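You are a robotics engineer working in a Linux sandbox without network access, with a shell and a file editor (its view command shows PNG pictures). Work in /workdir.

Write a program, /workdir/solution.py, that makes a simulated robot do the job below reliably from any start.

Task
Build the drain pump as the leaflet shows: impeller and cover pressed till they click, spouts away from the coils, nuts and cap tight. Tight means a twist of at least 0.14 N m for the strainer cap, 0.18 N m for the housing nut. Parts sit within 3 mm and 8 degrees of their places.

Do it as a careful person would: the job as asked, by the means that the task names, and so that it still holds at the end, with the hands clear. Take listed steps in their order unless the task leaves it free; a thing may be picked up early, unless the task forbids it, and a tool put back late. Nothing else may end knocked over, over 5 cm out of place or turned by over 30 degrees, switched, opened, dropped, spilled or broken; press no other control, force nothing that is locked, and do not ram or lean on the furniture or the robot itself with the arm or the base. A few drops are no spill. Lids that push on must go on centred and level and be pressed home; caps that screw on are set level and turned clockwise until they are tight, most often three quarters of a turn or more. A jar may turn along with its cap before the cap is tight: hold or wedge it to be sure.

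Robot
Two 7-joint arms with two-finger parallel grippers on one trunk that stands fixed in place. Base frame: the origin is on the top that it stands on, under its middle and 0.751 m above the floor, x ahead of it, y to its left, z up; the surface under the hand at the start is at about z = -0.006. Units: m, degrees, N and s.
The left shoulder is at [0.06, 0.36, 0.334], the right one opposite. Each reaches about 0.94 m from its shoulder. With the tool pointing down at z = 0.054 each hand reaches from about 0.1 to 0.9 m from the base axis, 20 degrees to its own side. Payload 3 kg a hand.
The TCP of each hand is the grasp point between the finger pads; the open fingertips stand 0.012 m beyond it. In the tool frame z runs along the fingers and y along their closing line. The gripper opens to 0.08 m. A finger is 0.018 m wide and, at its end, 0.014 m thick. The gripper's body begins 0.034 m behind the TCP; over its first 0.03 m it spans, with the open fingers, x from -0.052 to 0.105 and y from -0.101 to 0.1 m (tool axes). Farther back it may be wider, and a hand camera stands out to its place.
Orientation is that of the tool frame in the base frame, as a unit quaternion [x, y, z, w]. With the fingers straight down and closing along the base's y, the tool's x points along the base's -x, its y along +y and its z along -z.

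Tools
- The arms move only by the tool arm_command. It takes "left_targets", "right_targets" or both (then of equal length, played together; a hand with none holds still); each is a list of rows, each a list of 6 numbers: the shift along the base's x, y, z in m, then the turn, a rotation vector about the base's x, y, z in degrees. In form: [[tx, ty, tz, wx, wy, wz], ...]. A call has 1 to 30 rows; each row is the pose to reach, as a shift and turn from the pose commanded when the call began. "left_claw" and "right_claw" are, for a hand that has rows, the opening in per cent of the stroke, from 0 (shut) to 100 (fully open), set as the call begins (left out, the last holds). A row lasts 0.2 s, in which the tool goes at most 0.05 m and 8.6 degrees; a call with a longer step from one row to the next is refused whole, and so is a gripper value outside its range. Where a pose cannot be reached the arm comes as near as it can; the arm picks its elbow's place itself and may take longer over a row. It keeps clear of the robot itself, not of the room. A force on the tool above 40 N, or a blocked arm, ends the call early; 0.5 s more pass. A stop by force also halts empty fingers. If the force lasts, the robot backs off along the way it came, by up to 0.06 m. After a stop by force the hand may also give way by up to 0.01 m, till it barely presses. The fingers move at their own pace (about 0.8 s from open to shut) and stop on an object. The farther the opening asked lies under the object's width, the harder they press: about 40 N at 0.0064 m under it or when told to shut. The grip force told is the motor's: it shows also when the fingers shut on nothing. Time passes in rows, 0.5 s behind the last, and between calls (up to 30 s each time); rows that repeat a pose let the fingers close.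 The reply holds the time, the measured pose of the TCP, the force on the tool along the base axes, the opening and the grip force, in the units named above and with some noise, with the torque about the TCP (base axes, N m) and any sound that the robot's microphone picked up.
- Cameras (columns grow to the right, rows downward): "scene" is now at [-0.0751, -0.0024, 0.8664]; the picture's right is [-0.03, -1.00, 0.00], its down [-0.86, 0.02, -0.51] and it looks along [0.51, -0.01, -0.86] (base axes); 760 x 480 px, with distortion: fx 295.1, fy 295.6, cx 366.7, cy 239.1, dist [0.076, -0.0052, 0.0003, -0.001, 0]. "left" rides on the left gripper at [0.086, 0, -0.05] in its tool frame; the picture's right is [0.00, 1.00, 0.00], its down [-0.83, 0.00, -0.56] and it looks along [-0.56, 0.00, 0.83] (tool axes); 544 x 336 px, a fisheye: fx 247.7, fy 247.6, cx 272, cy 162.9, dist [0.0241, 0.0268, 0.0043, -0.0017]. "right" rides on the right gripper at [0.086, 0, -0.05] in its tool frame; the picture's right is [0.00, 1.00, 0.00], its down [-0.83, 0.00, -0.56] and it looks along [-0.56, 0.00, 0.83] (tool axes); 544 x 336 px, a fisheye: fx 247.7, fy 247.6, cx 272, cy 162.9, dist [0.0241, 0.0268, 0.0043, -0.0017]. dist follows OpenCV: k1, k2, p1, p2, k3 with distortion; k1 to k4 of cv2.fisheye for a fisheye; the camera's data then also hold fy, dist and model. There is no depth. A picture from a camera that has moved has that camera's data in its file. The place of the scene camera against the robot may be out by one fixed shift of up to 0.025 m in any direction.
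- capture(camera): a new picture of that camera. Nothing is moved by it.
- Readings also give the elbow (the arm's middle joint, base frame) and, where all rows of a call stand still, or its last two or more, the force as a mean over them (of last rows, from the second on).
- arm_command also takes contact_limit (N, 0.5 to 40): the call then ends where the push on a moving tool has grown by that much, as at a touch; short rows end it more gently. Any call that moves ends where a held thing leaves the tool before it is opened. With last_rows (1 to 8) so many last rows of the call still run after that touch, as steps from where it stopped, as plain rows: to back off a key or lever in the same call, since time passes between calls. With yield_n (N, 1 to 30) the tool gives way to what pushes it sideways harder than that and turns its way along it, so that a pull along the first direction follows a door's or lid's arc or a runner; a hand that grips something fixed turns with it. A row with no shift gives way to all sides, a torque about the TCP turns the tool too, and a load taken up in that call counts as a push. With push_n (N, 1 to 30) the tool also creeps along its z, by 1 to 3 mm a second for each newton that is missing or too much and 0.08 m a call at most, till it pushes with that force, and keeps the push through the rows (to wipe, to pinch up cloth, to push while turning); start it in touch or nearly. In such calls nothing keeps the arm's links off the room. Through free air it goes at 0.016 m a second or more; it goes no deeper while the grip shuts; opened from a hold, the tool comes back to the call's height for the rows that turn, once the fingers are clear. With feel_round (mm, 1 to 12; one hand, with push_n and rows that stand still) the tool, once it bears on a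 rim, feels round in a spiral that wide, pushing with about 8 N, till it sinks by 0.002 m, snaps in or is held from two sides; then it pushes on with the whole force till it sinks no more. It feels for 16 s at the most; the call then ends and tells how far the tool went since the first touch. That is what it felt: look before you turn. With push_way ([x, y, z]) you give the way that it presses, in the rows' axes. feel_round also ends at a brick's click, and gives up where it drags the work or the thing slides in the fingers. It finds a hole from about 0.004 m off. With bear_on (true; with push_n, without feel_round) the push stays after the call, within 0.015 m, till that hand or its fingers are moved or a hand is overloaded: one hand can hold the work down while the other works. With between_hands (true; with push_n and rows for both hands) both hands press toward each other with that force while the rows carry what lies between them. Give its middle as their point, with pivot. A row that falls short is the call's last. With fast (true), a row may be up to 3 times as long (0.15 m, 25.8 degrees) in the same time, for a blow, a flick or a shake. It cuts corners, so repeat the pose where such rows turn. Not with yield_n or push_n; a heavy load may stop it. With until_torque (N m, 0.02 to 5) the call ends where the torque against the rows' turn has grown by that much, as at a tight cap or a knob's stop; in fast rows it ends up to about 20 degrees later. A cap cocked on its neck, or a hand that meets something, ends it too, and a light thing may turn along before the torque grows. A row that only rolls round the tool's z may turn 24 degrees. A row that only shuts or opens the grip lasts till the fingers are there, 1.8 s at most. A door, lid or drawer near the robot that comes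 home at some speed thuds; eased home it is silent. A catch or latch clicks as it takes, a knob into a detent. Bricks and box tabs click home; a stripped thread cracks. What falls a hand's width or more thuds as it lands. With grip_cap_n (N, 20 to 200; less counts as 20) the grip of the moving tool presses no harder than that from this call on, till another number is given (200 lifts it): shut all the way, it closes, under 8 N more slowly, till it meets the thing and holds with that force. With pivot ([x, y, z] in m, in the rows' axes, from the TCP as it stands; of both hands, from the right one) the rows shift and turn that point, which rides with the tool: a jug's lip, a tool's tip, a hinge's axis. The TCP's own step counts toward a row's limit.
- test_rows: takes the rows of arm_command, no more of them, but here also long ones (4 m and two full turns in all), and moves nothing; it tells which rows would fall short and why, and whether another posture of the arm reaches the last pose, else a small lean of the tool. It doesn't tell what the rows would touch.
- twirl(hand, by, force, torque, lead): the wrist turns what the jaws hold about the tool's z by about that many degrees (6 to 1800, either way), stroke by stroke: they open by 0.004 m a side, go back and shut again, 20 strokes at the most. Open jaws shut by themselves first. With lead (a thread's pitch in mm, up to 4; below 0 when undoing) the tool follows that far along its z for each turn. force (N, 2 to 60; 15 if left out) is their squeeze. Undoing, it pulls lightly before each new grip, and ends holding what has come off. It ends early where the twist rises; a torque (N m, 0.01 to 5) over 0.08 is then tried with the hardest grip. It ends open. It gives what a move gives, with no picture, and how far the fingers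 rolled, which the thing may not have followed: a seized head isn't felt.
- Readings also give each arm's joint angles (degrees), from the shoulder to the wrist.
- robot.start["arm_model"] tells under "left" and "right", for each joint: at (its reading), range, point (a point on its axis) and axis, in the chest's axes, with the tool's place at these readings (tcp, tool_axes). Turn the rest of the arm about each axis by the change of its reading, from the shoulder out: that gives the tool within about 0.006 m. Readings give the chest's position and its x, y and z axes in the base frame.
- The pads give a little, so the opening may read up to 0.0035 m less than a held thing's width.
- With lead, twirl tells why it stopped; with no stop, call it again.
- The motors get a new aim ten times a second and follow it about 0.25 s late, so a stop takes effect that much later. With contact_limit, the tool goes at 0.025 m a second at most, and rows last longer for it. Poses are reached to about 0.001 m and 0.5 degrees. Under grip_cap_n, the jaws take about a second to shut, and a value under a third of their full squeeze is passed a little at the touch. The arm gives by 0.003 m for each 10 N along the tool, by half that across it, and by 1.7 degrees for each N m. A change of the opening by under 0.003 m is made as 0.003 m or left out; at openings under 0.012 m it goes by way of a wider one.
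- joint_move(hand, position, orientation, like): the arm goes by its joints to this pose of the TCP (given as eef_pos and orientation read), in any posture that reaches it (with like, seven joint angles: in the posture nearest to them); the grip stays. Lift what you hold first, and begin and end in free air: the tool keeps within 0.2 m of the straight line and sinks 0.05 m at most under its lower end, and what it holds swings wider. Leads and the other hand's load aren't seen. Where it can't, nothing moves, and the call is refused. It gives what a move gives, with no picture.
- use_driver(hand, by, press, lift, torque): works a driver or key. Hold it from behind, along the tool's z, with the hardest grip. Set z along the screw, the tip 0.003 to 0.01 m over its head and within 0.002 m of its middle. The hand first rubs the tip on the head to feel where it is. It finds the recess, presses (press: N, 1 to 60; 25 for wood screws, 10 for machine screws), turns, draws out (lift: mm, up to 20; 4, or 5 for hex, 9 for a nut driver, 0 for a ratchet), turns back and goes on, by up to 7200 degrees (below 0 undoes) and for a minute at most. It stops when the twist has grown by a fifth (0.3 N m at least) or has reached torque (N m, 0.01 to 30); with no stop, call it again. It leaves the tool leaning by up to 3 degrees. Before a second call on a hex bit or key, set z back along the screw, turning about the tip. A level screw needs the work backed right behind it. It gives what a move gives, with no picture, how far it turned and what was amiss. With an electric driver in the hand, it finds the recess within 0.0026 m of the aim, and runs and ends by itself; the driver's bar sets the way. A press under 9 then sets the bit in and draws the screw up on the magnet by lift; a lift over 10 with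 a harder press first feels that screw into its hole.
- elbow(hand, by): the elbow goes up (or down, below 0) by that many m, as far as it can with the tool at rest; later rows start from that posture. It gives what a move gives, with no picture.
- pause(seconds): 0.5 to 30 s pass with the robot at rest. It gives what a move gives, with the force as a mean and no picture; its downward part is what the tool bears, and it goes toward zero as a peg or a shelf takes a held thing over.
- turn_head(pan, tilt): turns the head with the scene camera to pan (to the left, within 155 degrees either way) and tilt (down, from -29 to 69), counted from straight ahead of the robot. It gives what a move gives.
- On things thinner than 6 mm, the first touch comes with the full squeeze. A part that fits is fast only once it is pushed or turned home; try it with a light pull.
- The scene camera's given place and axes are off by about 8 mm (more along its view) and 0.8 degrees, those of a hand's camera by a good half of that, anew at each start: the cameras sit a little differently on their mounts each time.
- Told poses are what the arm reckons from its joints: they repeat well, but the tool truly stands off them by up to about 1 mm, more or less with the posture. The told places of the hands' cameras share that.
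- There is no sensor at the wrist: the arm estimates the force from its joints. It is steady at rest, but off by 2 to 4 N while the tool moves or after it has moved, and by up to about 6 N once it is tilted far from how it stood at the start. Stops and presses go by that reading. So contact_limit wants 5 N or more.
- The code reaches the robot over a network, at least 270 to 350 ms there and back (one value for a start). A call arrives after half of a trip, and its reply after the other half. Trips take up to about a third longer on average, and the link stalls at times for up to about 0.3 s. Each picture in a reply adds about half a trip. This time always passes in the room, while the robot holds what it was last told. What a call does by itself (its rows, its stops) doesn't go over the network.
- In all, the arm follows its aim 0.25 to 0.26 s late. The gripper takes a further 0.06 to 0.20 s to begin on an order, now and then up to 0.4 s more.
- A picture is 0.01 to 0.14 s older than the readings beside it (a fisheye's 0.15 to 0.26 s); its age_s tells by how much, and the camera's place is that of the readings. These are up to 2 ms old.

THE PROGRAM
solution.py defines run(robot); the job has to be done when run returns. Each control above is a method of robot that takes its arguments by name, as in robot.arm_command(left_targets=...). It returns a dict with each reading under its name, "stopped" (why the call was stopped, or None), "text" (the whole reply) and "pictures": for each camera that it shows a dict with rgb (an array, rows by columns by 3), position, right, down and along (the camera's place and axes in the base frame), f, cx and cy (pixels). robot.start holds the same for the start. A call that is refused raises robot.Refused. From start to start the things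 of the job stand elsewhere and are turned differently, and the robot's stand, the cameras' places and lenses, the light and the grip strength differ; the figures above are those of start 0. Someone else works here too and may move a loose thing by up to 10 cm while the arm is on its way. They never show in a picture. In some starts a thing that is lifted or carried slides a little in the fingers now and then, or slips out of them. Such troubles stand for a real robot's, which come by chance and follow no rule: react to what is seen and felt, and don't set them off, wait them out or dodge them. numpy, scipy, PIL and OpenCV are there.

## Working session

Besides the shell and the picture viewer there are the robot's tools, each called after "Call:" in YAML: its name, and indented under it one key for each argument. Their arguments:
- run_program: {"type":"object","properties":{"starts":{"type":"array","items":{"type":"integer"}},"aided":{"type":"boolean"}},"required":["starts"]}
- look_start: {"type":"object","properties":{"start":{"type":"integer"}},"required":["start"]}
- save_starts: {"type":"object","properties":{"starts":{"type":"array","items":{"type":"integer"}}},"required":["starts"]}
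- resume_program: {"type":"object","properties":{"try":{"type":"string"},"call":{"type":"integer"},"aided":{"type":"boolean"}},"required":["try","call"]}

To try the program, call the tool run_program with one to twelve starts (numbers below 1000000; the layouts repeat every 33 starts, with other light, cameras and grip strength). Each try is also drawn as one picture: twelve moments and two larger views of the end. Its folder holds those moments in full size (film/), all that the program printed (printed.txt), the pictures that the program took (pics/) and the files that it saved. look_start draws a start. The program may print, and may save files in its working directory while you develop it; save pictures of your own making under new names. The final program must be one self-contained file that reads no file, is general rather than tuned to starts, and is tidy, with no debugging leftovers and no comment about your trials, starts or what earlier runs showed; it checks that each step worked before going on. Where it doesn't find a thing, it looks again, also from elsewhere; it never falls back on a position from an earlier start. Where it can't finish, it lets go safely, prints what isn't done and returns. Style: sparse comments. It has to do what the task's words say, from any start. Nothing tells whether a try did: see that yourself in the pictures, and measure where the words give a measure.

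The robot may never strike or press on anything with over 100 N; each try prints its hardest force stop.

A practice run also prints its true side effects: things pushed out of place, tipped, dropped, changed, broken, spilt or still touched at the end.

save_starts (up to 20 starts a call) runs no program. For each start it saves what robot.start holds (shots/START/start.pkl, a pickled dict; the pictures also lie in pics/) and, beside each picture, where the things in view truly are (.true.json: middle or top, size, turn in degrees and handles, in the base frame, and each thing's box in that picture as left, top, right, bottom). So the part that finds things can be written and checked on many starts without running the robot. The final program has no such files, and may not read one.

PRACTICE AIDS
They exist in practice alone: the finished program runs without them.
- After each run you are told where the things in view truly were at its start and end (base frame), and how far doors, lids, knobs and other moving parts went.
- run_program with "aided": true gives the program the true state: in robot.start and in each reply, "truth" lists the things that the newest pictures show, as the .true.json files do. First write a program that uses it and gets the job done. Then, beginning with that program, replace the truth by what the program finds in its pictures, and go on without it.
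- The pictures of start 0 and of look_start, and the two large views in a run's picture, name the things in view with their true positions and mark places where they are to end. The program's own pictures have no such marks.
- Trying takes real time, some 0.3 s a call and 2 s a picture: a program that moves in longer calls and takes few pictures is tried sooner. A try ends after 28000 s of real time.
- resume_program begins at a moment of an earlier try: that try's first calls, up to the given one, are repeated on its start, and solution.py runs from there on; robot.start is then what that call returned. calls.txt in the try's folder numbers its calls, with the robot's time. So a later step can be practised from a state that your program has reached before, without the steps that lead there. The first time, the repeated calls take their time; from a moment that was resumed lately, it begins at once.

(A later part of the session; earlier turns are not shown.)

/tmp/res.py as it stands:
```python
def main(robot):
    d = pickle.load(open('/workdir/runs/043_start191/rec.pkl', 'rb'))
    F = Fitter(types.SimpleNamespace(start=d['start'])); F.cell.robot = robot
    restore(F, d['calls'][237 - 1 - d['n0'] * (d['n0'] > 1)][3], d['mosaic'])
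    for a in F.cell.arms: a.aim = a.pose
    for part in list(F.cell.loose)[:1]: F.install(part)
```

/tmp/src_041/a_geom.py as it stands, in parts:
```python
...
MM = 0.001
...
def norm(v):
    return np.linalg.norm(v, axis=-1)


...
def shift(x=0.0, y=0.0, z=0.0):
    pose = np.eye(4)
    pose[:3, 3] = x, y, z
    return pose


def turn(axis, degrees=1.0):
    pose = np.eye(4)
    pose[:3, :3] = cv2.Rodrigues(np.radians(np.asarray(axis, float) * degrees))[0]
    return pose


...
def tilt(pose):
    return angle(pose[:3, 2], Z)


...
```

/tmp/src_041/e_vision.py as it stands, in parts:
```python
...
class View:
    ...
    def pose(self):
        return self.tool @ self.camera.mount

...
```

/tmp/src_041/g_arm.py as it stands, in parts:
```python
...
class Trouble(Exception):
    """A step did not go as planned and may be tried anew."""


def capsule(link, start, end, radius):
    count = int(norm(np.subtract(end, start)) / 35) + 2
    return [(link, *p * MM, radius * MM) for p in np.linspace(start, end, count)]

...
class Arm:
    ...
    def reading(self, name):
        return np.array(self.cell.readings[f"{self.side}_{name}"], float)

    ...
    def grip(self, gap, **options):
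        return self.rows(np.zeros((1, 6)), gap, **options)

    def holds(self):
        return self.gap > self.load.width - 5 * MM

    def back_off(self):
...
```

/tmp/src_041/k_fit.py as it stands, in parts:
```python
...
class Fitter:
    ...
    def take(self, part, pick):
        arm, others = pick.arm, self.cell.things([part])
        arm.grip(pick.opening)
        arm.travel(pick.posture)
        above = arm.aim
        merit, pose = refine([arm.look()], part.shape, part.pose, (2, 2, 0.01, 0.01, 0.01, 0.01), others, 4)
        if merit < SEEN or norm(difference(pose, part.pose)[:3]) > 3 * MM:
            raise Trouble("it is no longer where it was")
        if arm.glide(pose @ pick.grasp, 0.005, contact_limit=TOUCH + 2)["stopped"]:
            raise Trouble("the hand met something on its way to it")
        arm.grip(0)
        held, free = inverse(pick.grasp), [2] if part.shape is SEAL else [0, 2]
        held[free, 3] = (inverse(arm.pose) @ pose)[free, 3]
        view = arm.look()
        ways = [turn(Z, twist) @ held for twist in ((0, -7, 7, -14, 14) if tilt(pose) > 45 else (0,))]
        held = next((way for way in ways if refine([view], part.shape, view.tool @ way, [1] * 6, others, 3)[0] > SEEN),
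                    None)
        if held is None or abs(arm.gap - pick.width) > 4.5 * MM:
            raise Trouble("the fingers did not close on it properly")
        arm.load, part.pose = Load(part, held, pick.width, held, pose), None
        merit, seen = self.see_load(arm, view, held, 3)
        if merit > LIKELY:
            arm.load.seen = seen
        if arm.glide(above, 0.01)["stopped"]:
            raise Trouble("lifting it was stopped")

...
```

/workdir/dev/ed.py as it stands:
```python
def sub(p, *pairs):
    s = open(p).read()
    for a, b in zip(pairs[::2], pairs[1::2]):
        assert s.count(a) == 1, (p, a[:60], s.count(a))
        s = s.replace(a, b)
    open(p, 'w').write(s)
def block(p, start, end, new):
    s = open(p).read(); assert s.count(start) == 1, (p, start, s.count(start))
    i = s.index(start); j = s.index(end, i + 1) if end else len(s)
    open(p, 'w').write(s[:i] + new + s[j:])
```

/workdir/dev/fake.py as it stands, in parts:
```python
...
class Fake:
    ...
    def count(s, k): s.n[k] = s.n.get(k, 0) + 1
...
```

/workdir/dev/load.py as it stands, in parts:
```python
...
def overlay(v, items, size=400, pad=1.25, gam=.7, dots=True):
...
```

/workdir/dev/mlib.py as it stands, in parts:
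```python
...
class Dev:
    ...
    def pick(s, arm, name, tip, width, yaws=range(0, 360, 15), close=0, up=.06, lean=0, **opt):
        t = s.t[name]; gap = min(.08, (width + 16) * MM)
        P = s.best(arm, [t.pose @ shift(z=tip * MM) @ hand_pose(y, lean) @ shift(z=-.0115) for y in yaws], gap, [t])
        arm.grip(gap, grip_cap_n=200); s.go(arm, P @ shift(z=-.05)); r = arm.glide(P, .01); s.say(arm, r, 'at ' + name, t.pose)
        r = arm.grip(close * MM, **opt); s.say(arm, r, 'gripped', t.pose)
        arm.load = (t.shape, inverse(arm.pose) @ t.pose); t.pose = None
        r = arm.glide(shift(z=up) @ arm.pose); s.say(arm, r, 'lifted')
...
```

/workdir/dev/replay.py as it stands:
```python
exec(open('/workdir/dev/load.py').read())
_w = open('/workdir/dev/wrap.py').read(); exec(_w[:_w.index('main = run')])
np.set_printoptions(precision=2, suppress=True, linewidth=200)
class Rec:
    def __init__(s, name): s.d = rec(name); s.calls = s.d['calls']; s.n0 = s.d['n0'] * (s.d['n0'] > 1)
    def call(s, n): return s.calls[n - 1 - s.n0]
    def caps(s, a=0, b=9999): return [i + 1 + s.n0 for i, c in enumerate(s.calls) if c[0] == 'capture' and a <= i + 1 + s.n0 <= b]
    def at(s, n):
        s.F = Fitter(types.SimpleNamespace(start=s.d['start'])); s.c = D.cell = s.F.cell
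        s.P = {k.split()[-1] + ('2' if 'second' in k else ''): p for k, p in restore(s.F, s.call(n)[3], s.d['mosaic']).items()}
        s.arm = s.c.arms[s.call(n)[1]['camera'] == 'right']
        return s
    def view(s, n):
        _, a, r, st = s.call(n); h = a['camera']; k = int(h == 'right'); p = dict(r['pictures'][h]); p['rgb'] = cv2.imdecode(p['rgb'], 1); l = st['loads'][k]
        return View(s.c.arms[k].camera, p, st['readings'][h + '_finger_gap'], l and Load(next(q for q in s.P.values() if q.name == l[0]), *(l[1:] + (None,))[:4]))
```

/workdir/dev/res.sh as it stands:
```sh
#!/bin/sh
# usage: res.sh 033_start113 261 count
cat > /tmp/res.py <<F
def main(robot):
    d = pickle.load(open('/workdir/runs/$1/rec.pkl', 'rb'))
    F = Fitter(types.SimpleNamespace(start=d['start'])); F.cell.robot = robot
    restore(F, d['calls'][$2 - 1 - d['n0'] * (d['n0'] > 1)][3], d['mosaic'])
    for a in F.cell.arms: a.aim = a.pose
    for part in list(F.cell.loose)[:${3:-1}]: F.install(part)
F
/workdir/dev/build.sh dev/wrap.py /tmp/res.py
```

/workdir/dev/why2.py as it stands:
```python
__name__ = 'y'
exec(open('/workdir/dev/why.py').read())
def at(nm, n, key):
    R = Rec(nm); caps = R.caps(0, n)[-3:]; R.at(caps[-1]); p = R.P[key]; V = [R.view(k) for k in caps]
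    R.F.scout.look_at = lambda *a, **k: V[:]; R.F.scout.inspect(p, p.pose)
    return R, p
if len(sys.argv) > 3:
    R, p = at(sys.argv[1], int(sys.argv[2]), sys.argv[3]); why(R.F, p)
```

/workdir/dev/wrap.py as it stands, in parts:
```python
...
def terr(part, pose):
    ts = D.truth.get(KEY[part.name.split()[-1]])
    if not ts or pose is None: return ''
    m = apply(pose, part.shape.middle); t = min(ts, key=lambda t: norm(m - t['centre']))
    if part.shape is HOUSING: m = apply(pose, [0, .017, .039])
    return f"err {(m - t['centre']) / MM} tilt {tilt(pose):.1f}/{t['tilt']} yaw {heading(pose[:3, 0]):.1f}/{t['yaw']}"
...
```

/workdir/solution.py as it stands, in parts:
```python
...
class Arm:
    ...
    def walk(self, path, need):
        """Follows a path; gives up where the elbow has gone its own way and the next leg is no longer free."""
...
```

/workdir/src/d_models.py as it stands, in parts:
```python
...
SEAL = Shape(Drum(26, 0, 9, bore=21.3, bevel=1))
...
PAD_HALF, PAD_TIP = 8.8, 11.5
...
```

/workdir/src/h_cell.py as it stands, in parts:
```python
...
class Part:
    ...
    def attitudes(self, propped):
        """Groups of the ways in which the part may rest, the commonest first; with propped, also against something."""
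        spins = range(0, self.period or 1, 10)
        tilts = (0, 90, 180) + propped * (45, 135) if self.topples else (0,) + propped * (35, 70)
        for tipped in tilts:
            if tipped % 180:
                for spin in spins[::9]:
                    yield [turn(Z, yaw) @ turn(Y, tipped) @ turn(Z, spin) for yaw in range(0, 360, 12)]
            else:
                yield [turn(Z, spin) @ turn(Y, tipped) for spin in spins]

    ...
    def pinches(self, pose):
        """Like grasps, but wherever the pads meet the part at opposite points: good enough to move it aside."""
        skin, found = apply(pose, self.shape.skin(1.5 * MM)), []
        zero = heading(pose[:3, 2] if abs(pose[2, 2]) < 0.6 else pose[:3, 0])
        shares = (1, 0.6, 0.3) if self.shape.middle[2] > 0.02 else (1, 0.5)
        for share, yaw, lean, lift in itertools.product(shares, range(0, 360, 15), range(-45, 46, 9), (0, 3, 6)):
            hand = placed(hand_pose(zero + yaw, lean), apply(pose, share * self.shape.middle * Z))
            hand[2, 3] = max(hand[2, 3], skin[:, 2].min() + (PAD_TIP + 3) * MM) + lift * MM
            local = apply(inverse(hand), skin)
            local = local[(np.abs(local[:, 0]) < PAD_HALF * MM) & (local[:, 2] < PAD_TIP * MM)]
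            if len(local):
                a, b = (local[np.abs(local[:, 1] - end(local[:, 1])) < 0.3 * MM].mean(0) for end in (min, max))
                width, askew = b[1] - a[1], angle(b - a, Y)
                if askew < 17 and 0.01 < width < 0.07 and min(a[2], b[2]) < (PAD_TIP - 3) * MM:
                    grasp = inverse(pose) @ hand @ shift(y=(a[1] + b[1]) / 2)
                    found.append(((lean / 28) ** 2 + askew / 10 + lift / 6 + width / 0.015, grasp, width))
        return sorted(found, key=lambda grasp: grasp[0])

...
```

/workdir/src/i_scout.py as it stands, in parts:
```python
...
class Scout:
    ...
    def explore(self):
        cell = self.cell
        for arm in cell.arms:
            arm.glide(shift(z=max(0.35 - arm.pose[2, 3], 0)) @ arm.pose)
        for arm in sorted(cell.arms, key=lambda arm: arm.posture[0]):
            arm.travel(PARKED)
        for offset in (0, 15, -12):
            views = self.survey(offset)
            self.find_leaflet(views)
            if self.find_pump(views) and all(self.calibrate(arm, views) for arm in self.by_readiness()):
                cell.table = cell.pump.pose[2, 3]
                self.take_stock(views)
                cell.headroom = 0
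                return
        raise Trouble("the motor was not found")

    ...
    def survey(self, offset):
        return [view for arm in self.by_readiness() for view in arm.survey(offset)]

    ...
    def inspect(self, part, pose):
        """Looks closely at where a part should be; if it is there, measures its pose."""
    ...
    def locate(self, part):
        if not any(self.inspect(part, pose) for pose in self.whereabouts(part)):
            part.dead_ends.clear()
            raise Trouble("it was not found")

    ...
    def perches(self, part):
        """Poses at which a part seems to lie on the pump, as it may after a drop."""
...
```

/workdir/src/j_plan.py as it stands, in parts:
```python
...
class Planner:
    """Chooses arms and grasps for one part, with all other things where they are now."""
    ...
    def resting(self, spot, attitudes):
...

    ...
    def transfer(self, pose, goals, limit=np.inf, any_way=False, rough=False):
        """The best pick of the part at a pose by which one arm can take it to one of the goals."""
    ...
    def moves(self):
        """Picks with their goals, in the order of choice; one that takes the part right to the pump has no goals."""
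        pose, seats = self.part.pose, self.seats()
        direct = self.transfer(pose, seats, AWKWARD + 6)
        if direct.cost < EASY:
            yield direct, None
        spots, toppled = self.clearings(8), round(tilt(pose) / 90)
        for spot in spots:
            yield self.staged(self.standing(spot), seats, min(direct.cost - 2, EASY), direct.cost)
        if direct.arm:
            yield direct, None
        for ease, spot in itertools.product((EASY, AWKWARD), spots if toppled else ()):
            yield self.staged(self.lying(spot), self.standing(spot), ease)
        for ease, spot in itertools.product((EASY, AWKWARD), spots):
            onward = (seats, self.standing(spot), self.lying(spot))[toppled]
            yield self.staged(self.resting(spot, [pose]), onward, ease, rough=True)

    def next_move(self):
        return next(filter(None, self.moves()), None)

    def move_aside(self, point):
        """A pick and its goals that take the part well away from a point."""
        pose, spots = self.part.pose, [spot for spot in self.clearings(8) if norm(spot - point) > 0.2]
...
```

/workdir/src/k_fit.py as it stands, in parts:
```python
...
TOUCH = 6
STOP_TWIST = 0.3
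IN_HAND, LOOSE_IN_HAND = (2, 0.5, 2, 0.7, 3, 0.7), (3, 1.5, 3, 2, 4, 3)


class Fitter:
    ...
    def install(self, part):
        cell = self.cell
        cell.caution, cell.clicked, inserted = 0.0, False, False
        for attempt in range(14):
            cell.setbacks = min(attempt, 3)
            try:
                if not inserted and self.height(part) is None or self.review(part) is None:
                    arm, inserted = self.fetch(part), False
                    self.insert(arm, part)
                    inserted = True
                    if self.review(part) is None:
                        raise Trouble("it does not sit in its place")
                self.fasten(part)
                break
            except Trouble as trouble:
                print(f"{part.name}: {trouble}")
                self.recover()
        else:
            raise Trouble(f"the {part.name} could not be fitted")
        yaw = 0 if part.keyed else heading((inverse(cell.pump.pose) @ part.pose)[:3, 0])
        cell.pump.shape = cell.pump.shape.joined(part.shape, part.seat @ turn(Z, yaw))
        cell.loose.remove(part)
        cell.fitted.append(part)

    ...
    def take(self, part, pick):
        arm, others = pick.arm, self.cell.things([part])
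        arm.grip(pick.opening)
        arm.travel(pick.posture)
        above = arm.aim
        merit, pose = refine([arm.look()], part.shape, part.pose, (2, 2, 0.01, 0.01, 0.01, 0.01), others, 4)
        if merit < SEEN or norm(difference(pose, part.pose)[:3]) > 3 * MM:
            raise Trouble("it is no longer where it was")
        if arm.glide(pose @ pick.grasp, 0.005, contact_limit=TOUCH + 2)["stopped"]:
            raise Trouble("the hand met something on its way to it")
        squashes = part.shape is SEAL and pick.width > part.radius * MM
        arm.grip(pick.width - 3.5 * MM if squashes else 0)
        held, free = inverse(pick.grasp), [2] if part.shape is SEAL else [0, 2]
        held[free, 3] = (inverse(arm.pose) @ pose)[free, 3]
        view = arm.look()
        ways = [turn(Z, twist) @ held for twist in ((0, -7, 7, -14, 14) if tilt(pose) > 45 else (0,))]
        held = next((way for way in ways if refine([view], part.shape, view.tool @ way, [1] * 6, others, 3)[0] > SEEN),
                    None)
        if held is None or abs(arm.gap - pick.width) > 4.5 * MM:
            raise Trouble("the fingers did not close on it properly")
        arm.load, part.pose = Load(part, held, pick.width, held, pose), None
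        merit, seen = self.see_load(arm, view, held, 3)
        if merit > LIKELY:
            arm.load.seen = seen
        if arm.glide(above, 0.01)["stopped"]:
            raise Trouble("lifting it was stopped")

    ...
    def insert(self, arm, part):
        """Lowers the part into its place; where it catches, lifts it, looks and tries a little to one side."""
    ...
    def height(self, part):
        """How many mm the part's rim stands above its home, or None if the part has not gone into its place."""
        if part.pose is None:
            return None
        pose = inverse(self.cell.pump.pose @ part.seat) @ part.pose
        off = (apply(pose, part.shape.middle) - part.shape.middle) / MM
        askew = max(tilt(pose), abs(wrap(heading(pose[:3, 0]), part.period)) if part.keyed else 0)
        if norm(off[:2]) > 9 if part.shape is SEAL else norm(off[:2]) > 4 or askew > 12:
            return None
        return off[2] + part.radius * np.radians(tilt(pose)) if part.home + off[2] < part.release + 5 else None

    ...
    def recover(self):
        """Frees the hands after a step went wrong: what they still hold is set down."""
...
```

View /tmp/a.png

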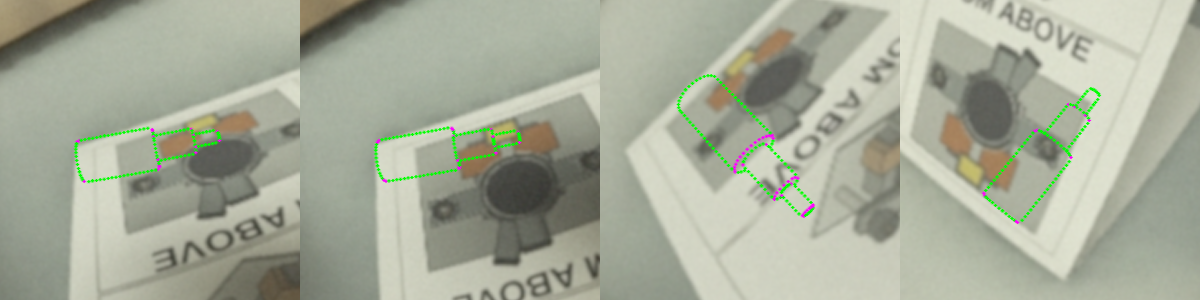

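```bash
cd /workdir && cat > /tmp/e7.py <<'E'
import sys; sys.path.insert(0, '/workdir/dev')
from ed import *
sub('/workdir/src/k_fit.py', '''        squashes = part.shape is SEAL and pick.width > part.radius * MM
        arm.grip(pick.width - 3.5 * MM if squashes else 0)
''', '''        arm.grip(0)
''', '''        if norm(off[:2]) > 9 if part.shape is SEAL else norm(off[:2]) > 4 or askew > 12:
''', '''        most_off, most_askew = (9, 35) if part.shape is SEAL else (4, 12)
        if norm(off[:2]) > most_off or askew > most_askew:
''')
sub('/workdir/src/g_arm.py', '''        return self.gap > self.load.width - 5 * MM
''', '''        give = 0.7 * self.load.width if self.load.part.shape is SEAL else 5 * MM
        return self.gap > self.load.width - give
''')
E
python3 /tmp/e7.py; dev/res.sh 043_start191 237 1
```

```text
2270 solution.py
```

Call:
resume_program:
  try: "runs/043_start191"
  call: 237
  aided: true

```text
start 191: the program ran to its end; ended at 4690 s after 1829 calls; force stops 0; side effects: dp seal on the floor; picture: runs/046_start191/film.png
truly, at the start (base frame, m): pump motor middle [0.242, -0.209, 0.032], turned 92.0 degrees; magnet rotor middle [0.391, -0.089, 0.025], turned 9.0 degrees; brass bearing middle [0.432, 0.131, 0.002], turned -55.0 degrees; red pump seal middle [0.336, 0.152, 0.004], turned 47.0 degrees; pump housing middle [0.407, -0.437, 0.039], turned -126.0 degrees; blue strainer middle [0.178, 0.025, 0.025], turned -146.0 degrees; white impeller middle [0.416, 0.058, 0.009], turned -61.0 degrees; strainer cap middle [0.237, -0.401, 0.014], turned -90.0 degrees; housing nut middle [0.194, -0.535, 0.011], turned -68.0 degrees; housing nut middle [0.091, -0.518, 0.003], turned 111.0 degrees; yellow terminal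 cover middle [0.186, 0.125, 0.009], turned -158.0 degrees; pump leaflet middle [0.606, -0.263, 0.124], turned -91.0 degrees; rotor board middle [0.298, 0.075, 0.002], turned -91.0 degrees
truly, at the end (base frame, m): pump motor middle [0.241, -0.208, 0.032], turned 92.0 degrees; brass bearing middle [0.228, -0.209, 0.058], turned -118.0 degrees; red pump seal middle [-0.784, 0.712, -0.727], turned 168.0 degrees; pump housing middle [0.407, -0.437, 0.039], turned -126.0 degrees; blue strainer middle [0.178, 0.025, 0.025], turned -146.0 degrees; white impeller middle [0.228, -0.208, 0.075], turned -128.0 degrees; strainer cap middle [0.237, -0.401, 0.014], turned -90.0 degrees; housing nut middle [0.194, -0.535, 0.011], turned -68.0 degrees; housing nut middle [0.091, -0.518, 0.003], turned 111.0 degrees; yellow terminal cover middle [0.186, 0.125, 0.009], turned -158.0 degrees; rotor board middle [0.298, 0.075, 0.002], turned -91.0 degrees
seal: lifting it was stopped
seal: it was not found
seal: it was not found
seal: it was not found
seal: it was not found
seal: it was not found
seal: it was not found
seal: it was not found
seal: it was not found
seal: it was not found
seal: no arm can take it
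seal: no arm can take it
seal: it was not found
       ~~~~~~~~~~~~~~~^^
    def _sum(a, axis=None, dtype=None, out=None, keepdims=False,
    
  File "solution.py", line 2129, in _bark
    def _bark(*a): raise SystemExit('WATCHDOG')
                   ^^^^^^^^^^^^^^^^^^^^^^^^^^^^
SystemExit: WATCHDOG
```

```bash
cd /workdir; python3 dev/lg.py 046_191 255 275 v | grep -v "refine" | cut -c1-200 | head -20; python3 - <<'E'
exec(open('/workdir/dev/replay.py').read())
R=Rec('046_191')
for n in range(264,285):
    c=R.call(n)
    t=[u for u in (c[2].get('truth') or []) if 'seal' in u['name']] if isinstance(c[2],dict) else []
    if t: print(n,c[0],t[0]['centre'],t[0]['tilt'])
print(R.call(269)[2]['text'])
E
grep "TROUBLE" runs/046_start191/log.txt | head -8 | cut -c1-100; tail -1 runs/046_start191/log.txt
```

```text
255 follow_pump -> 3 pump err [-0.36 0 -0.04 -0.2]
255 review -> None err [-0.63 -0.21 0.98] tilt 39.4/39 yaw -136.5/53.0 TRUE on pump [-5.26 8.7 74.5] home 60 tilt 39 yaw -39.0
259  l 18 [-21.8 -1.4 2.2 -8.5 -17.1 -95.2] {} at [0.6 10.5 175.1] F [2.0 2.9 -1.3] Tz -0.0 gap 0.0099 0.0
262 recognise -> seal 3 0.73 err [-0.48 -0.28 0.96] tilt 38.6/39 yaw -142.4/53.0
262 inspect -> True err [-0.48 -0.28 0.96] tilt 38.6/39 yaw -137.3/53.0
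262 next_move -> left cost 4.7 lean 39 STAGED
262 take
263  l 1 [0 0 0 0 0 0.] {claw: 75.9} at [-1.9 3.5 175.5] F [-0.4 5.0 -0.7] Tz 0.1 gap 0.0611 0.0
266  l 10 [-0.7 -0.7 -45 0 0 0.] {cl: 8} at [-6.6 8.8 80.2] F [0.2 0.7 -0.4] Tz 0.2 gap 0.0611 0.0
267  l 1 [0 0 0 0 0 0.] {claw: 0.0} at [-6.5 8.8 80.3] F [0.1 0.8 0.1] Tz 0.1 gap 0.0509 39.5
268 see_load -> 0.66 err [-0.31 0.41 2.49] tilt 39.1/39 yaw -137.5/54.0
269  l 5 [0.7 0.7 45 -0 -0 -0.] {} at [-6.0 8.7 125.9] F [0.0 0.4 0.6] Tz -0.0 gap 0.009 40.7 stopped in row 5 (left hand): the held thing left the tool; the commanded pose is now the measured one
269 take TROUBLE lifting it was stopped
269 recover
270  l 1 [0 0 0 0 0 0.] {claw: 22.5} at [-6.2 8.7 125.8] F [-0.1 1.6 -1.2] Tz 0.1 gap 0.0182 0.0
264 joint_move [0.22, -0.214, 0.071] 39
265 capture [0.22, -0.214, 0.071] 39
266 arm_command [0.22, -0.214, 0.071] 39
267 arm_command [0.22, -0.215, 0.071] 39
268 capture [0.22, -0.215, 0.071] 39
269 arm_command [0.225, -0.209, 0.107] 87
270 arm_command [0.225, -0.21, 0.109] 90
271 joint_move [0.258, -0.199, 0.125] 82
272 capture [0.258, -0.199, 0.125] 82
273 joint_move [0.215, -0.222, 0.131] 83
274 capture [0.215, -0.222, 0.131] 83
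275 test_rows [0.215, -0.222, 0.131] 83
276 arm_command [0.218, -0.207, 0.131] 82
277 test_rows [0.217, -0.207, 0.131] 81
278 arm_command [0.228, -0.211, 0.131] 81
279 capture [0.228, -0.211, 0.131] 81
280 joint_move [0.254, -0.213, 0.2] 82
281 capture [0.254, -0.213, 0.2] 82
282 joint_move [0.281, -0.167, 0.19] 77
283 capture [0.281, -0.167, 0.19] 78
284 joint_move [0.227, -0.206, 0.2] 83
time: 553.0
left_eef_pos: [0.2196, -0.2147, 0.1179]
left_orientation: [0.932, 0.362, 0.0, 0.002]
left_wrist_force: [0.0, 0.4, 0.6]
left_ft_torque: [-0.02, 0.14, -0.06]
left_finger_gap: 0.009
left_gripper_force: 40.7
left_joint angles: [73.1, 25.8, 1.3, 117.5, -1.0, 36.5, -62.3]
left_elbow: [0.12, 0.1571, 0.5829]
right_eef_pos: [0.057, -0.7474, 0.2944]
right_orientation: [0.763, 0.638, 0.064, -0.081]
right_wrist_force: [1.5, 1.1, 1.0]
right_ft_torque: [-0.15, 0.49, 0.02]
right_finger_gap: 0.08
right_gripper_force: 0.0
right_joint angles: [-125.4, -22.1, 33.4, 141.9, 11.3, 69.2, -0.2]
right_elbow: [0.129, -0.3408, 0.653]
left joints allow a turn about the tool's z of: [180.0, -210.0]
chest position: [0.0001, 0.0002, 0.334]
chest axes: [[1.0, 0.0, 0.0], [0.0, 1.0, 0.0], [0.0, 0.0, 1.0]]
head pan, tilt: [-36.5, 58.2]
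stops so far: 1, the hardest at 40 N
stopped in row 5 (left hand): the held thing left the tool; the commanded pose is now the measured one
 269    553s    take TROUBLE lifting it was stopped
1787   4029s    make_room TROUBLE no arm can take it
1827   4153s    make_room TROUBLE no arm can take it
2066   4689s      END 7001
```

```bash
cd /workdir && cat > /tmp/e8.py <<'E'
import sys; sys.path.insert(0, '/workdir/dev')
from ed import *
sub('/workdir/src/k_fit.py', '''        arm.grip(0)
        held, free''', '''        arm.grip(max(pick.width - SQUASH, 0) if part.shape is SEAL else 0)
        held, free''', '''        cell = self.cell
        cell.caution, cell.clicked, inserted = 0.0, False, False
        for attempt in range(14):
            cell.setbacks = min(attempt, 3)
''', '''        cell, inserted, searches = self.cell, False, 0
        cell.caution, cell.clicked = 0.0, False
        for attempt in itertools.count():
            if attempt == 14 or searches == 3:
                raise Trouble(f"the {part.name} could not be fitted")
            cell.setbacks = min(attempt, 3)
''', '''                self.recover()
        else:
            raise Trouble(f"the {part.name} could not be fitted")
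''', '''                searches += isinstance(trouble, Missing)
                self.recover()
''', '''STOP_TWIST = 0.3
''', '''STOP_TWIST = 0.3
SQUASH = 12 * MM
''')
sub('/workdir/src/g_arm.py', '''may be tried anew."""
''', '''may be tried anew."""


class Missing(Trouble):
    """A part is nowhere to be seen."""
''', '''        give = 0.7 * self.load.width if self.load.part.shape is SEAL else 5 * MM
        return self.gap > self.load.width - give
''', '''        squashed = self.load.part.shape is SEAL and self.gap > 0.02 and self.reading("gripper_force") > 3
        return squashed or self.gap > self.load.width - 5 * MM
''')
sub('/workdir/src/i_scout.py', 'raise Trouble("it was not found")', 'raise Missing("it was not found")', '''            views = self.survey(offset)
            self.track_pump''', '''            views = self.survey(offset + 3 * self.cell.setbacks)
            self.track_pump''')
sub('/workdir/dev/res.sh', 'def main(robot):', 'LIMIT = ${4:-600}\ndef main(robot):')
E
python3 /tmp/e8.py; dev/res.sh 043_start191 237 1 500
```

```text
2277 solution.py
```

Call:
resume_program:
  try: "runs/043_start191"
  call: 237
  aided: true

```text
start 191: the program ran to its end; ended at 704 s after 85 calls; force stops 1, the hardest at 40 N; side effects: none; picture: runs/047_start191/film.png
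truly, at the start (base frame, m): pump motor middle [0.242, -0.209, 0.032], turned 92.0 degrees; magnet rotor middle [0.391, -0.089, 0.025], turned 9.0 degrees; brass bearing middle [0.432, 0.131, 0.002], turned -55.0 degrees; red pump seal middle [0.336, 0.152, 0.004], turned 47.0 degrees; pump housing middle [0.407, -0.437, 0.039], turned -126.0 degrees; blue strainer middle [0.178, 0.025, 0.025], turned -146.0 degrees; white impeller middle [0.416, 0.058, 0.009], turned -61.0 degrees; strainer cap middle [0.237, -0.401, 0.014], turned -90.0 degrees; housing nut middle [0.194, -0.535, 0.011], turned -68.0 degrees; housing nut middle [0.091, -0.518, 0.003], turned 111.0 degrees; yellow terminal cover middle [0.186, 0.125, 0.009], turned -158.0 degrees; pump leaflet middle [0.606, -0.263, 0.124], turned -91.0 degrees; rotor board middle [0.298, 0.075, 0.002], turned -91.0 degrees
truly, at the end (base frame, m): pump motor middle [0.241, -0.208, 0.032], turned 92.0 degrees; brass bearing middle [0.229, -0.209, 0.058], turned -115.0 degrees; red pump seal middle [0.207, -0.224, 0.078], turned 134.0 degrees; pump housing middle [0.407, -0.437, 0.039], turned -126.0 degrees; blue strainer middle [0.178, 0.025, 0.025], turned -146.0 degrees; white impeller middle [0.229, -0.209, 0.075], turned -123.0 degrees; strainer cap middle [0.237, -0.401, 0.014], turned -90.0 degrees; housing nut middle [0.194, -0.535, 0.011], turned -68.0 degrees; housing nut middle [0.091, -0.518, 0.003], turned 111.0 degrees; yellow terminal cover middle [0.186, 0.125, 0.009], turned -158.0 degrees; rotor board middle [0.298, 0.075, 0.002], turned -91.0 degrees; pump leaflet middle [0.606, -0.263, 0.124], turned -91.0 degrees; housing board middle [0.297, -0.461, -0.004], turned -90.0 degrees
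seal: lifting it was stopped
seal: lifting it was stopped
None])
  File "solution.py", line 316, in distance
    return np.min([s.distance(points) for s in self.solids], axis=0)
                   ~~~~~~~~~~^^^^^^^^
  File "solution.py", line 235, in distance
    r = np.hypot(p[..., 0], p[..., 1])
  File "solution.py", line 2135, in _bark
    def _bark(*a): raise SystemExit('WATCHDOG')
                   ^^^^^^^^^^^^^^^^^^^^^^^^^^^^
SystemExit: WATCHDOG
```

```bash
cd /workdir; python3 dev/lg.py 047_191 255 375 v | grep "review ->\|next_move\|TROUBLE\|nudge$\|claw\|left the tool\|DONE\|inspect" | cut -c1-170 | head -30; cat > /tmp/t7.py <<'E'
exec(open('/workdir/dev/replay.py').read())
R=Rec('047_191'); caps=R.caps(265,330); R.at(caps[-1]); print(caps)
last=None
for n in range(264,322):
    c=R.call(n)
    t=[u for u in (c[2].get('truth') or []) if 'seal' in u['name']] if isinstance(c[2],dict) else []
    if t and (t[0]['centre'],t[0]['tilt'])!=last: last=(t[0]['centre'],t[0]['tilt']); print(n,c[0],*last)
T=R.c.pump.pose@shift(z=.075)
ims=[overlay(R.view(k),[(SEAL,T)],size=330,pad=2.3,dots=False) for k in (268,*caps[-3:])]
cv2.imwrite('/tmp/a.png', np.hstack(ims)[...,::-1])
E
python3 /tmp/t7.py
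```

```text
255 review -> None err [-0.56 -0.13 0.88] tilt 39.0/39 yaw -136.5/53.0 TRUE on pump [-5.26 8.7 74.5] home 60 tilt 39 yaw -39.0
262 inspect -> True err [-0.6 -0.26 0.99] tilt 38.6/39 yaw -136.6/53.0
262 next_move -> left cost 4.7 lean 39 STAGED
263  l 1 [0 0 0 0 0 0.] {claw: 75.9} at [-1.7 3.2 175.5] F [-0.4 1.6 1.0] Tz -0.0 gap 0.0611 0.0
267  l 1 [0 0 0 0 0 0.] {claw: 49.7} at [-6.0 9.3 80.2] F [0.7 2.4 -1.1] Tz 0.0 gap 0.0509 40.0
269  l 5 [0.4 0.8 45 0 -0 -0.] {} at [-5.3 8.4 124.3] F [-0.6 4.4 -1.0] Tz -0.0 gap 0.0394 0.1 stopped in row 5 (left hand): the held thing left the tool; the commanded p
269 take TROUBLE lifting it was stopped
278 inspect -> False
296 inspect -> True err [-0.18 -0.49 1.14] tilt 38.8/39 yaw -135.2/35.0
296 next_move -> left cost 5.1 lean 39 STAGED
297  l 1 [0 0 0 0 0 0.] {claw: 75.9} at [-8.5 -13.1 173.2] F [-1.0 0.8 -0.2] Tz -0.0 gap 0.0605 0.1
301  l 1 [0 0 0 0 0 0.] {claw: 49.7} at [-5.7 7.7 78.4] F [1.1 1.1 -0.4] Tz 0.0 gap 0.0512 40.1
303  l 5 [0.0 0.4 45 0 -0 -0.] {} at [-6.1 7.7 105.7] F [0.9 1.5 -1.3] Tz 0.0 gap 0.0394 0.0 stopped in row 4 (left hand): the held thing left the tool; the commanded pos
303 take TROUBLE lifting it was stopped
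314 inspect -> False
[265, 268, 271, 273, 278, 280, 282, 284, 286, 288, 291, 296, 299, 302, 307, 312, 314, 316, 318, 320, 322]
264 joint_move [0.22, -0.214, 0.071] 39
269 arm_command [0.216, -0.217, 0.073] 47
270 joint_move [0.22, -0.215, 0.071] 39
303 arm_command [0.217, -0.224, 0.094] 50
304 arm_command [0.226, -0.241, 0.097] 88
305 test_rows [0.226, -0.241, 0.098] 88
306 arm_command [0.207, -0.224, 0.078] 90
```

View /tmp/a.png

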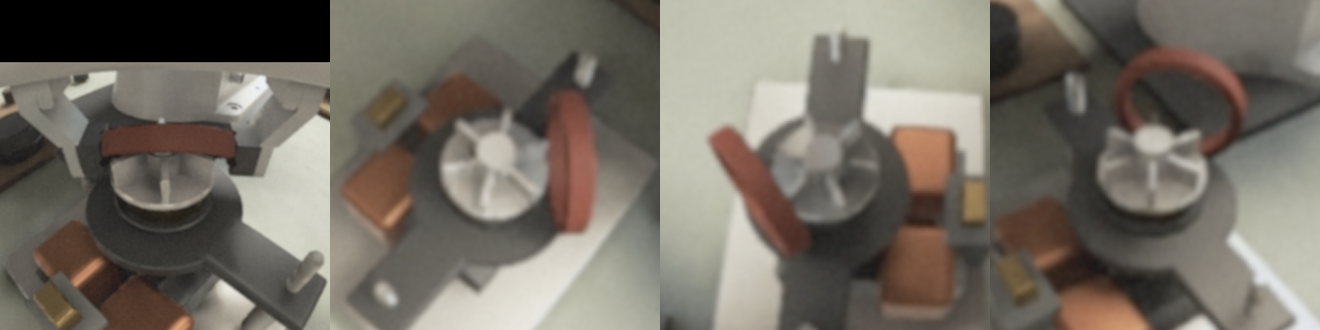

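```bash
cd /workdir && cat > /tmp/e9.py <<'E'
import sys; sys.path.insert(0, '/workdir/dev')
from ed import *
sub('/workdir/src/h_cell.py', "propped * (35, 70)", "propped * (35, 85)", '''        for share, yaw, lean, lift in itertools.product(shares, range(0, 360, 15), range(-45, 46, 9), (0, 3, 6)):
''', '''        lifts = (0, 3, 6, 20) if self.shape is SEAL else (0, 3, 6)
        for share, yaw, lean, lift in itertools.product(shares, range(0, 360, 15), range(-45, 46, 9), lifts):
''', '''                if askew < 17 and 0.01 < width < 0.07 and min(a[2], b[2]) < (PAD_TIP - 3) * MM:
''', '''                on_pads = -(6 if self.shape is SEAL else 30) < min(a[2], b[2]) / MM < PAD_TIP - 3
                if askew < 17 and 0.008 < width < 0.07 and on_pads:
''', "askew / 10 + lift / 6 + width", "askew / 10 + min(lift / 6, 1) + width")
E
python3 /tmp/e9.py; cat > /tmp/t8.py <<'E'
import sys
sys.argv=sys.argv[:1]; exec(open('/workdir/dev/why2.py').read())
R=Rec('047_191'); R.at(322); S=R.F.scout; R.c.setbacks=2; p=R.P['seal']; V=[R.view(k) for k in (316,318,320,322)]; S.look_at=lambda *a,**k: V[:]
t=time.time(); P=S.perches(p); print(time.time()-t,[terr(p,T) for T in P]); print(S.inspect(p,P[0]), terr(p,p.pose))
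t=time.time(); m=Planner(S,p).next_move(); print(time.time()-t, m and (m[0].cost, m[0].width, 180-tilt(p.pose@m[0].grasp), m[0].grasp[:3,3], m[1] and tilt(m[1][0].pose)))
E
timeout 550 python3 /tmp/t8.py
```

```text
194.49953842163086 ['err [-0.15 -0.7   0.32] tilt 89.7/90 yaw -47.6/134.0', 'err [-0.14 -0.7   0.32] tilt 89.7/90 yaw 134.6/134.0']
True err [-0.12 -0.68  0.33] tilt 89.8/90 yaw -136.1/134.0
24.89674210548401 None
```

```bash
cd /workdir && cat > /tmp/e10.py <<'E'
import sys; sys.path.insert(0, '/workdir/dev')
from ed import *
sub('/workdir/src/j_plan.py', '''onward, ease, rough=True)

''', '''onward, ease, rough=True)
        for spot in () if self.part.topples else spots:  # a ring that is let go aslant falls flat
            goals = self.resting(spot, [turn(Y, min(tilt(pose), 60))])
            pick = self.transfer(pose, goals, rough=True)
            yield (pick, goals) if pick.arm else None

''')
E
python3 /tmp/e10.py; cat > /tmp/t8.py <<'E'
import sys
sys.argv=sys.argv[:1]; exec(open('/workdir/dev/why2.py').read())
R=Rec('047_191'); R.at(322); S=R.F.scout; R.c.setbacks=2; p=R.P['seal']; V=[R.view(k) for k in (316,318,320,322)]; S.look_at=lambda *a,**k: V[:]
print(S.inspect(p,shift(.207,-.224,.078)@turn(Z,-136)@turn(Y,90)@shift(z=-.0045)), terr(p,p.pose), len(p.pinches(p.pose)))
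t=time.time(); m=Planner(S,p).next_move(); print(time.time()-t, m and (m[0].cost, m[0].width, 180-tilt(p.pose@m[0].grasp), m[0].grasp[:3,3], m[1] and tilt(m[1][0].pose)))
E
timeout 550 python3 /tmp/t8.py
```

```text
True err [-0.13 -0.71  0.31] tilt 89.8/90 yaw -136.1/134.0 472
28.22578716278076 (np.float64(6.574074678457517), np.float64(0.05177608083902558), 0.00011459665253710227, array([ 0., -0.,  0.]), 60.000000000066166)
```

```bash
cd /workdir && cat src/b_kin.py | head -100; cat src/*.py > solution.py; awk 'length>120{print FILENAME": "FNR}' solution.py; python3 - <<'E'
import ast,re,collections
s=open('/workdir/solution.py').read(); t=ast.parse(s)
words=collections.Counter(re.findall(r'[A-Za-z_]\w*',s))
for n in ast.walk(t):
    if isinstance(n,(ast.FunctionDef,ast.ClassDef)) and words[n.name]<2: print('unused def',n.name)
    if isinstance(n,ast.alias) and words[(n.asname or n.name).split('.')[-1]]<2: print('unused import',n.name)
    if isinstance(n,ast.Name) and isinstance(n.ctx,ast.Store) and words[n.id]<2: print('unused name',n.id)
    if isinstance(n,ast.FunctionDef):
        loads={m.id for m in ast.walk(n) if isinstance(m,ast.Name) and isinstance(m.ctx,ast.Load)}
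        st={m.id for m in ast.walk(n) if isinstance(m,ast.Name) and isinstance(m.ctx,ast.Store)}|{a.arg for a in n.args.args}
        if st-loads-{'_','self'}: print(n.name, st-loads-{'_','self'})
E
grep -n "rest=\|rest\b" solution.py | head; grep -n "\.grip(" solution.py; grep -n "truth\|open(\|pickle" solution.py
```

```text
# ---------------------------------------------------------------- kinematics

UPPER_ARM, FOREARM, ELBOW_OFFSET, WRIST_OFFSET, HAND_LENGTH = 0.316, 0.384, 0.0825, 0.088, 0.207
LINKS = [(0, 0, 0), (0, 0, -90), (0, UPPER_ARM, 90), (ELBOW_OFFSET, 0, 90), (-ELBOW_OFFSET, FOREARM, -90),
         (0, 0, 90), (WRIST_OFFSET, 0, 90)]
LINK_POSES = [turn(X, twist) @ shift(along, 0, up) for along, up, twist in LINKS]


def dot(a, b):
    return (a * b).sum(-1)


class Chain:
    """Forward and inverse kinematics of one arm, for many postures at once."""

    def __init__(self, start, side):
        model = start["arm_model"][side]
        self.shoulder = np.add(model["point"][0], start["chest position"])
        self.low, self.high = np.array(model["range"]).T
        mirror = np.sign(model["axis"][0][2])
        self.signs = np.array([mirror, 1, mirror, -1, mirror, -1, mirror])
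        self.zeros = np.array([0, 0, 0, 0, 0, 180.0, 180.0])

    def frames(self, postures):
        """Frames of the seven links and of the tool."""
        q = np.radians(np.atleast_2d(postures) * self.signs + self.zeros)
        joint = np.tile(np.eye(4), (len(q), 1, 1))
        pose, frames = shift(*self.shoulder), []
        for i, link in enumerate(LINK_POSES):
            joint[:, 0, 0] = joint[:, 1, 1] = np.cos(q[:, i])
            joint[:, 1, 0] = np.sin(q[:, i])
            joint[:, 0, 1] = -joint[:, 1, 0]
            pose = pose @ link @ joint
            frames.append(pose)
        return np.stack(frames + [pose @ shift(z=HAND_LENGTH)], axis=1)

    def tool(self, posture):
        return self.frames(posture)[0, 7]

    def slack(self, postures):
        return np.minimum(postures - self.low, self.high - postures)

    def postures(self, pose):
        """Postures within the joint ranges that reach a tool pose, one per last joint angle and branch."""
        last = np.arange(self.low[6] + 2, self.high[6] - 2, 3.0) * self.signs[6] + self.zeros[6]
        q7, wrist, lean = (g.ravel() for g in np.meshgrid(np.radians(last), [1, -1], [1, -1]))
        z7 = pose[:3, 2]
        x6 = np.outer(np.cos(q7), pose[:3, 0]) - np.outer(np.sin(q7), pose[:3, 1])
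        reach = pose[:3, 3] - HAND_LENGTH * z7 - WRIST_OFFSET * x6 - self.shoulder
        upper, fore = np.hypot(UPPER_ARM, ELBOW_OFFSET), np.hypot(FOREARM, ELBOW_OFFSET)
        kink = np.arctan(ELBOW_OFFSET / UPPER_ARM) + np.arctan(ELBOW_OFFSET / FOREARM)
        with np.errstate(invalid="ignore"):
            bend = np.pi + kink - np.arccos((upper ** 2 + fore ** 2 - dot(reach, reach)) / (2 * upper * fore))
            cos, sin = np.cos(bend), np.sin(bend)
            along = FOREARM + UPPER_ARM * cos + ELBOW_OFFSET * sin
            across = ELBOW_OFFSET * (cos - 1) - UPPER_ARM * sin
            a, b = dot(reach, x6), -reach @ z7
            q6 = np.arctan2(a, b) + wrist * np.arccos(along / np.hypot(a, b))
        z5 = np.sin(q6)[:, None] * x6 - np.outer(np.cos(q6), z7)
        x5 = np.cos(q6)[:, None] * x6 + np.outer(np.sin(q6), z7)
        x4 = (reach - along[:, None] * z5) / across[:, None]
        z3 = cos[:, None] * z5 - sin[:, None] * x4
        x3 = sin[:, None] * z5 + cos[:, None] * x4
        q1 = np.arctan2(lean * z3[:, 1], lean * z3[:, 0])
        q2 = lean * np.arccos(np.clip(z3[:, 2], -1, 1))
        z2 = np.stack([-np.sin(q1), np.cos(q1), 0 * q1], axis=1)
        q3 = np.arctan2(dot(x3, z2), dot(x3, np.cross(z2, z3)))
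        q5 = np.arctan2(dot(x5, np.cross(z5, x4)), dot(x5, x4))
        q = (np.degrees(np.stack([q1, q2, q3, -bend, q5, q6, q7], axis=1)) - self.zeros) * self.signs
        q = q[np.isfinite(q).all(1)]
        middle = (self.low + self.high) / 2
        q = middle + wrap(q - middle)
        return q[self.slack(q).min(1) > 1.5]

    def follow(self, posture, poses):
        """Postures that track a row of poses with the least joint motion, as far as that is possible."""
        q, track = np.array(posture, float), []
        for pose in poses:
            for _ in range(12):
                frames = self.frames(q)[0]
                error = difference(frames[7], pose)
                if norm(error[:3]) < 0.1 * MM and norm(error[3:]) < 0.05:
                    break
                axes = frames[:7, :3, 2] * self.signs[:, None]
                jacobian = np.c_[np.cross(axes, frames[7, :3, 3] - frames[:7, :3, 3]), axes].T
                eased = np.clip(self.slack(q) / 12, 0.05, 1)[:, None] * jacobian.T
                error[3:] = np.radians(error[3:])
                q = q + np.clip(np.degrees(eased @ np.linalg.solve(jacobian @ eased + 1e-5 * np.eye(6), error)), -8, 8)
            else:
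                break
            if self.slack(q).min() < 1:
                break
            track.append(q)
        return np.reshape(track, (-1, 7))


unused def run
flanks {'eye'}
unused def rays
538:        """Finds the nearest clear edge across each model edge, within about twice the spread in pixels.
653:        nearest = ndimage.distance_transform_edt(~self.seen, return_distances=False, return_indices=True)
654:        tone = (total / weights[..., None] @ TONES)[tuple(nearest)].astype(np.float32)
704:    """The views that have a point nearest and clear of the fingers."""
1078:    def glide(self, goal, stride=0.02, rest=0, **options):
1081:        count = int(np.clip(np.ceil(max(norm(step[:3]) / stride, norm(step[3:]) / 7)), 1, 30 - rest))
1082:        return self.rows([step * min(1, (k + 1) / count) for k in range(count + rest)], **options)
1194:        """Groups of the ways in which the part may rest, the commonest first; with propped, also against something."""
1853:        """Moves the part's nearest neighbour aside, if it is the neighbours that keep the hands off it."""
1869:        arm.grip(pick.opening)
1877:        arm.grip(max(pick.width - SQUASH, 0) if part.shape is SEAL else 0)
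1938:        arm.grip(opening)
2043:        arm.grip(part.push_gap * MM)
2061:        arm.grip(gap)
2077:        arm.grip(opening)
2109:                    arm.grip(arm.gap + RELEASE_BY)
```

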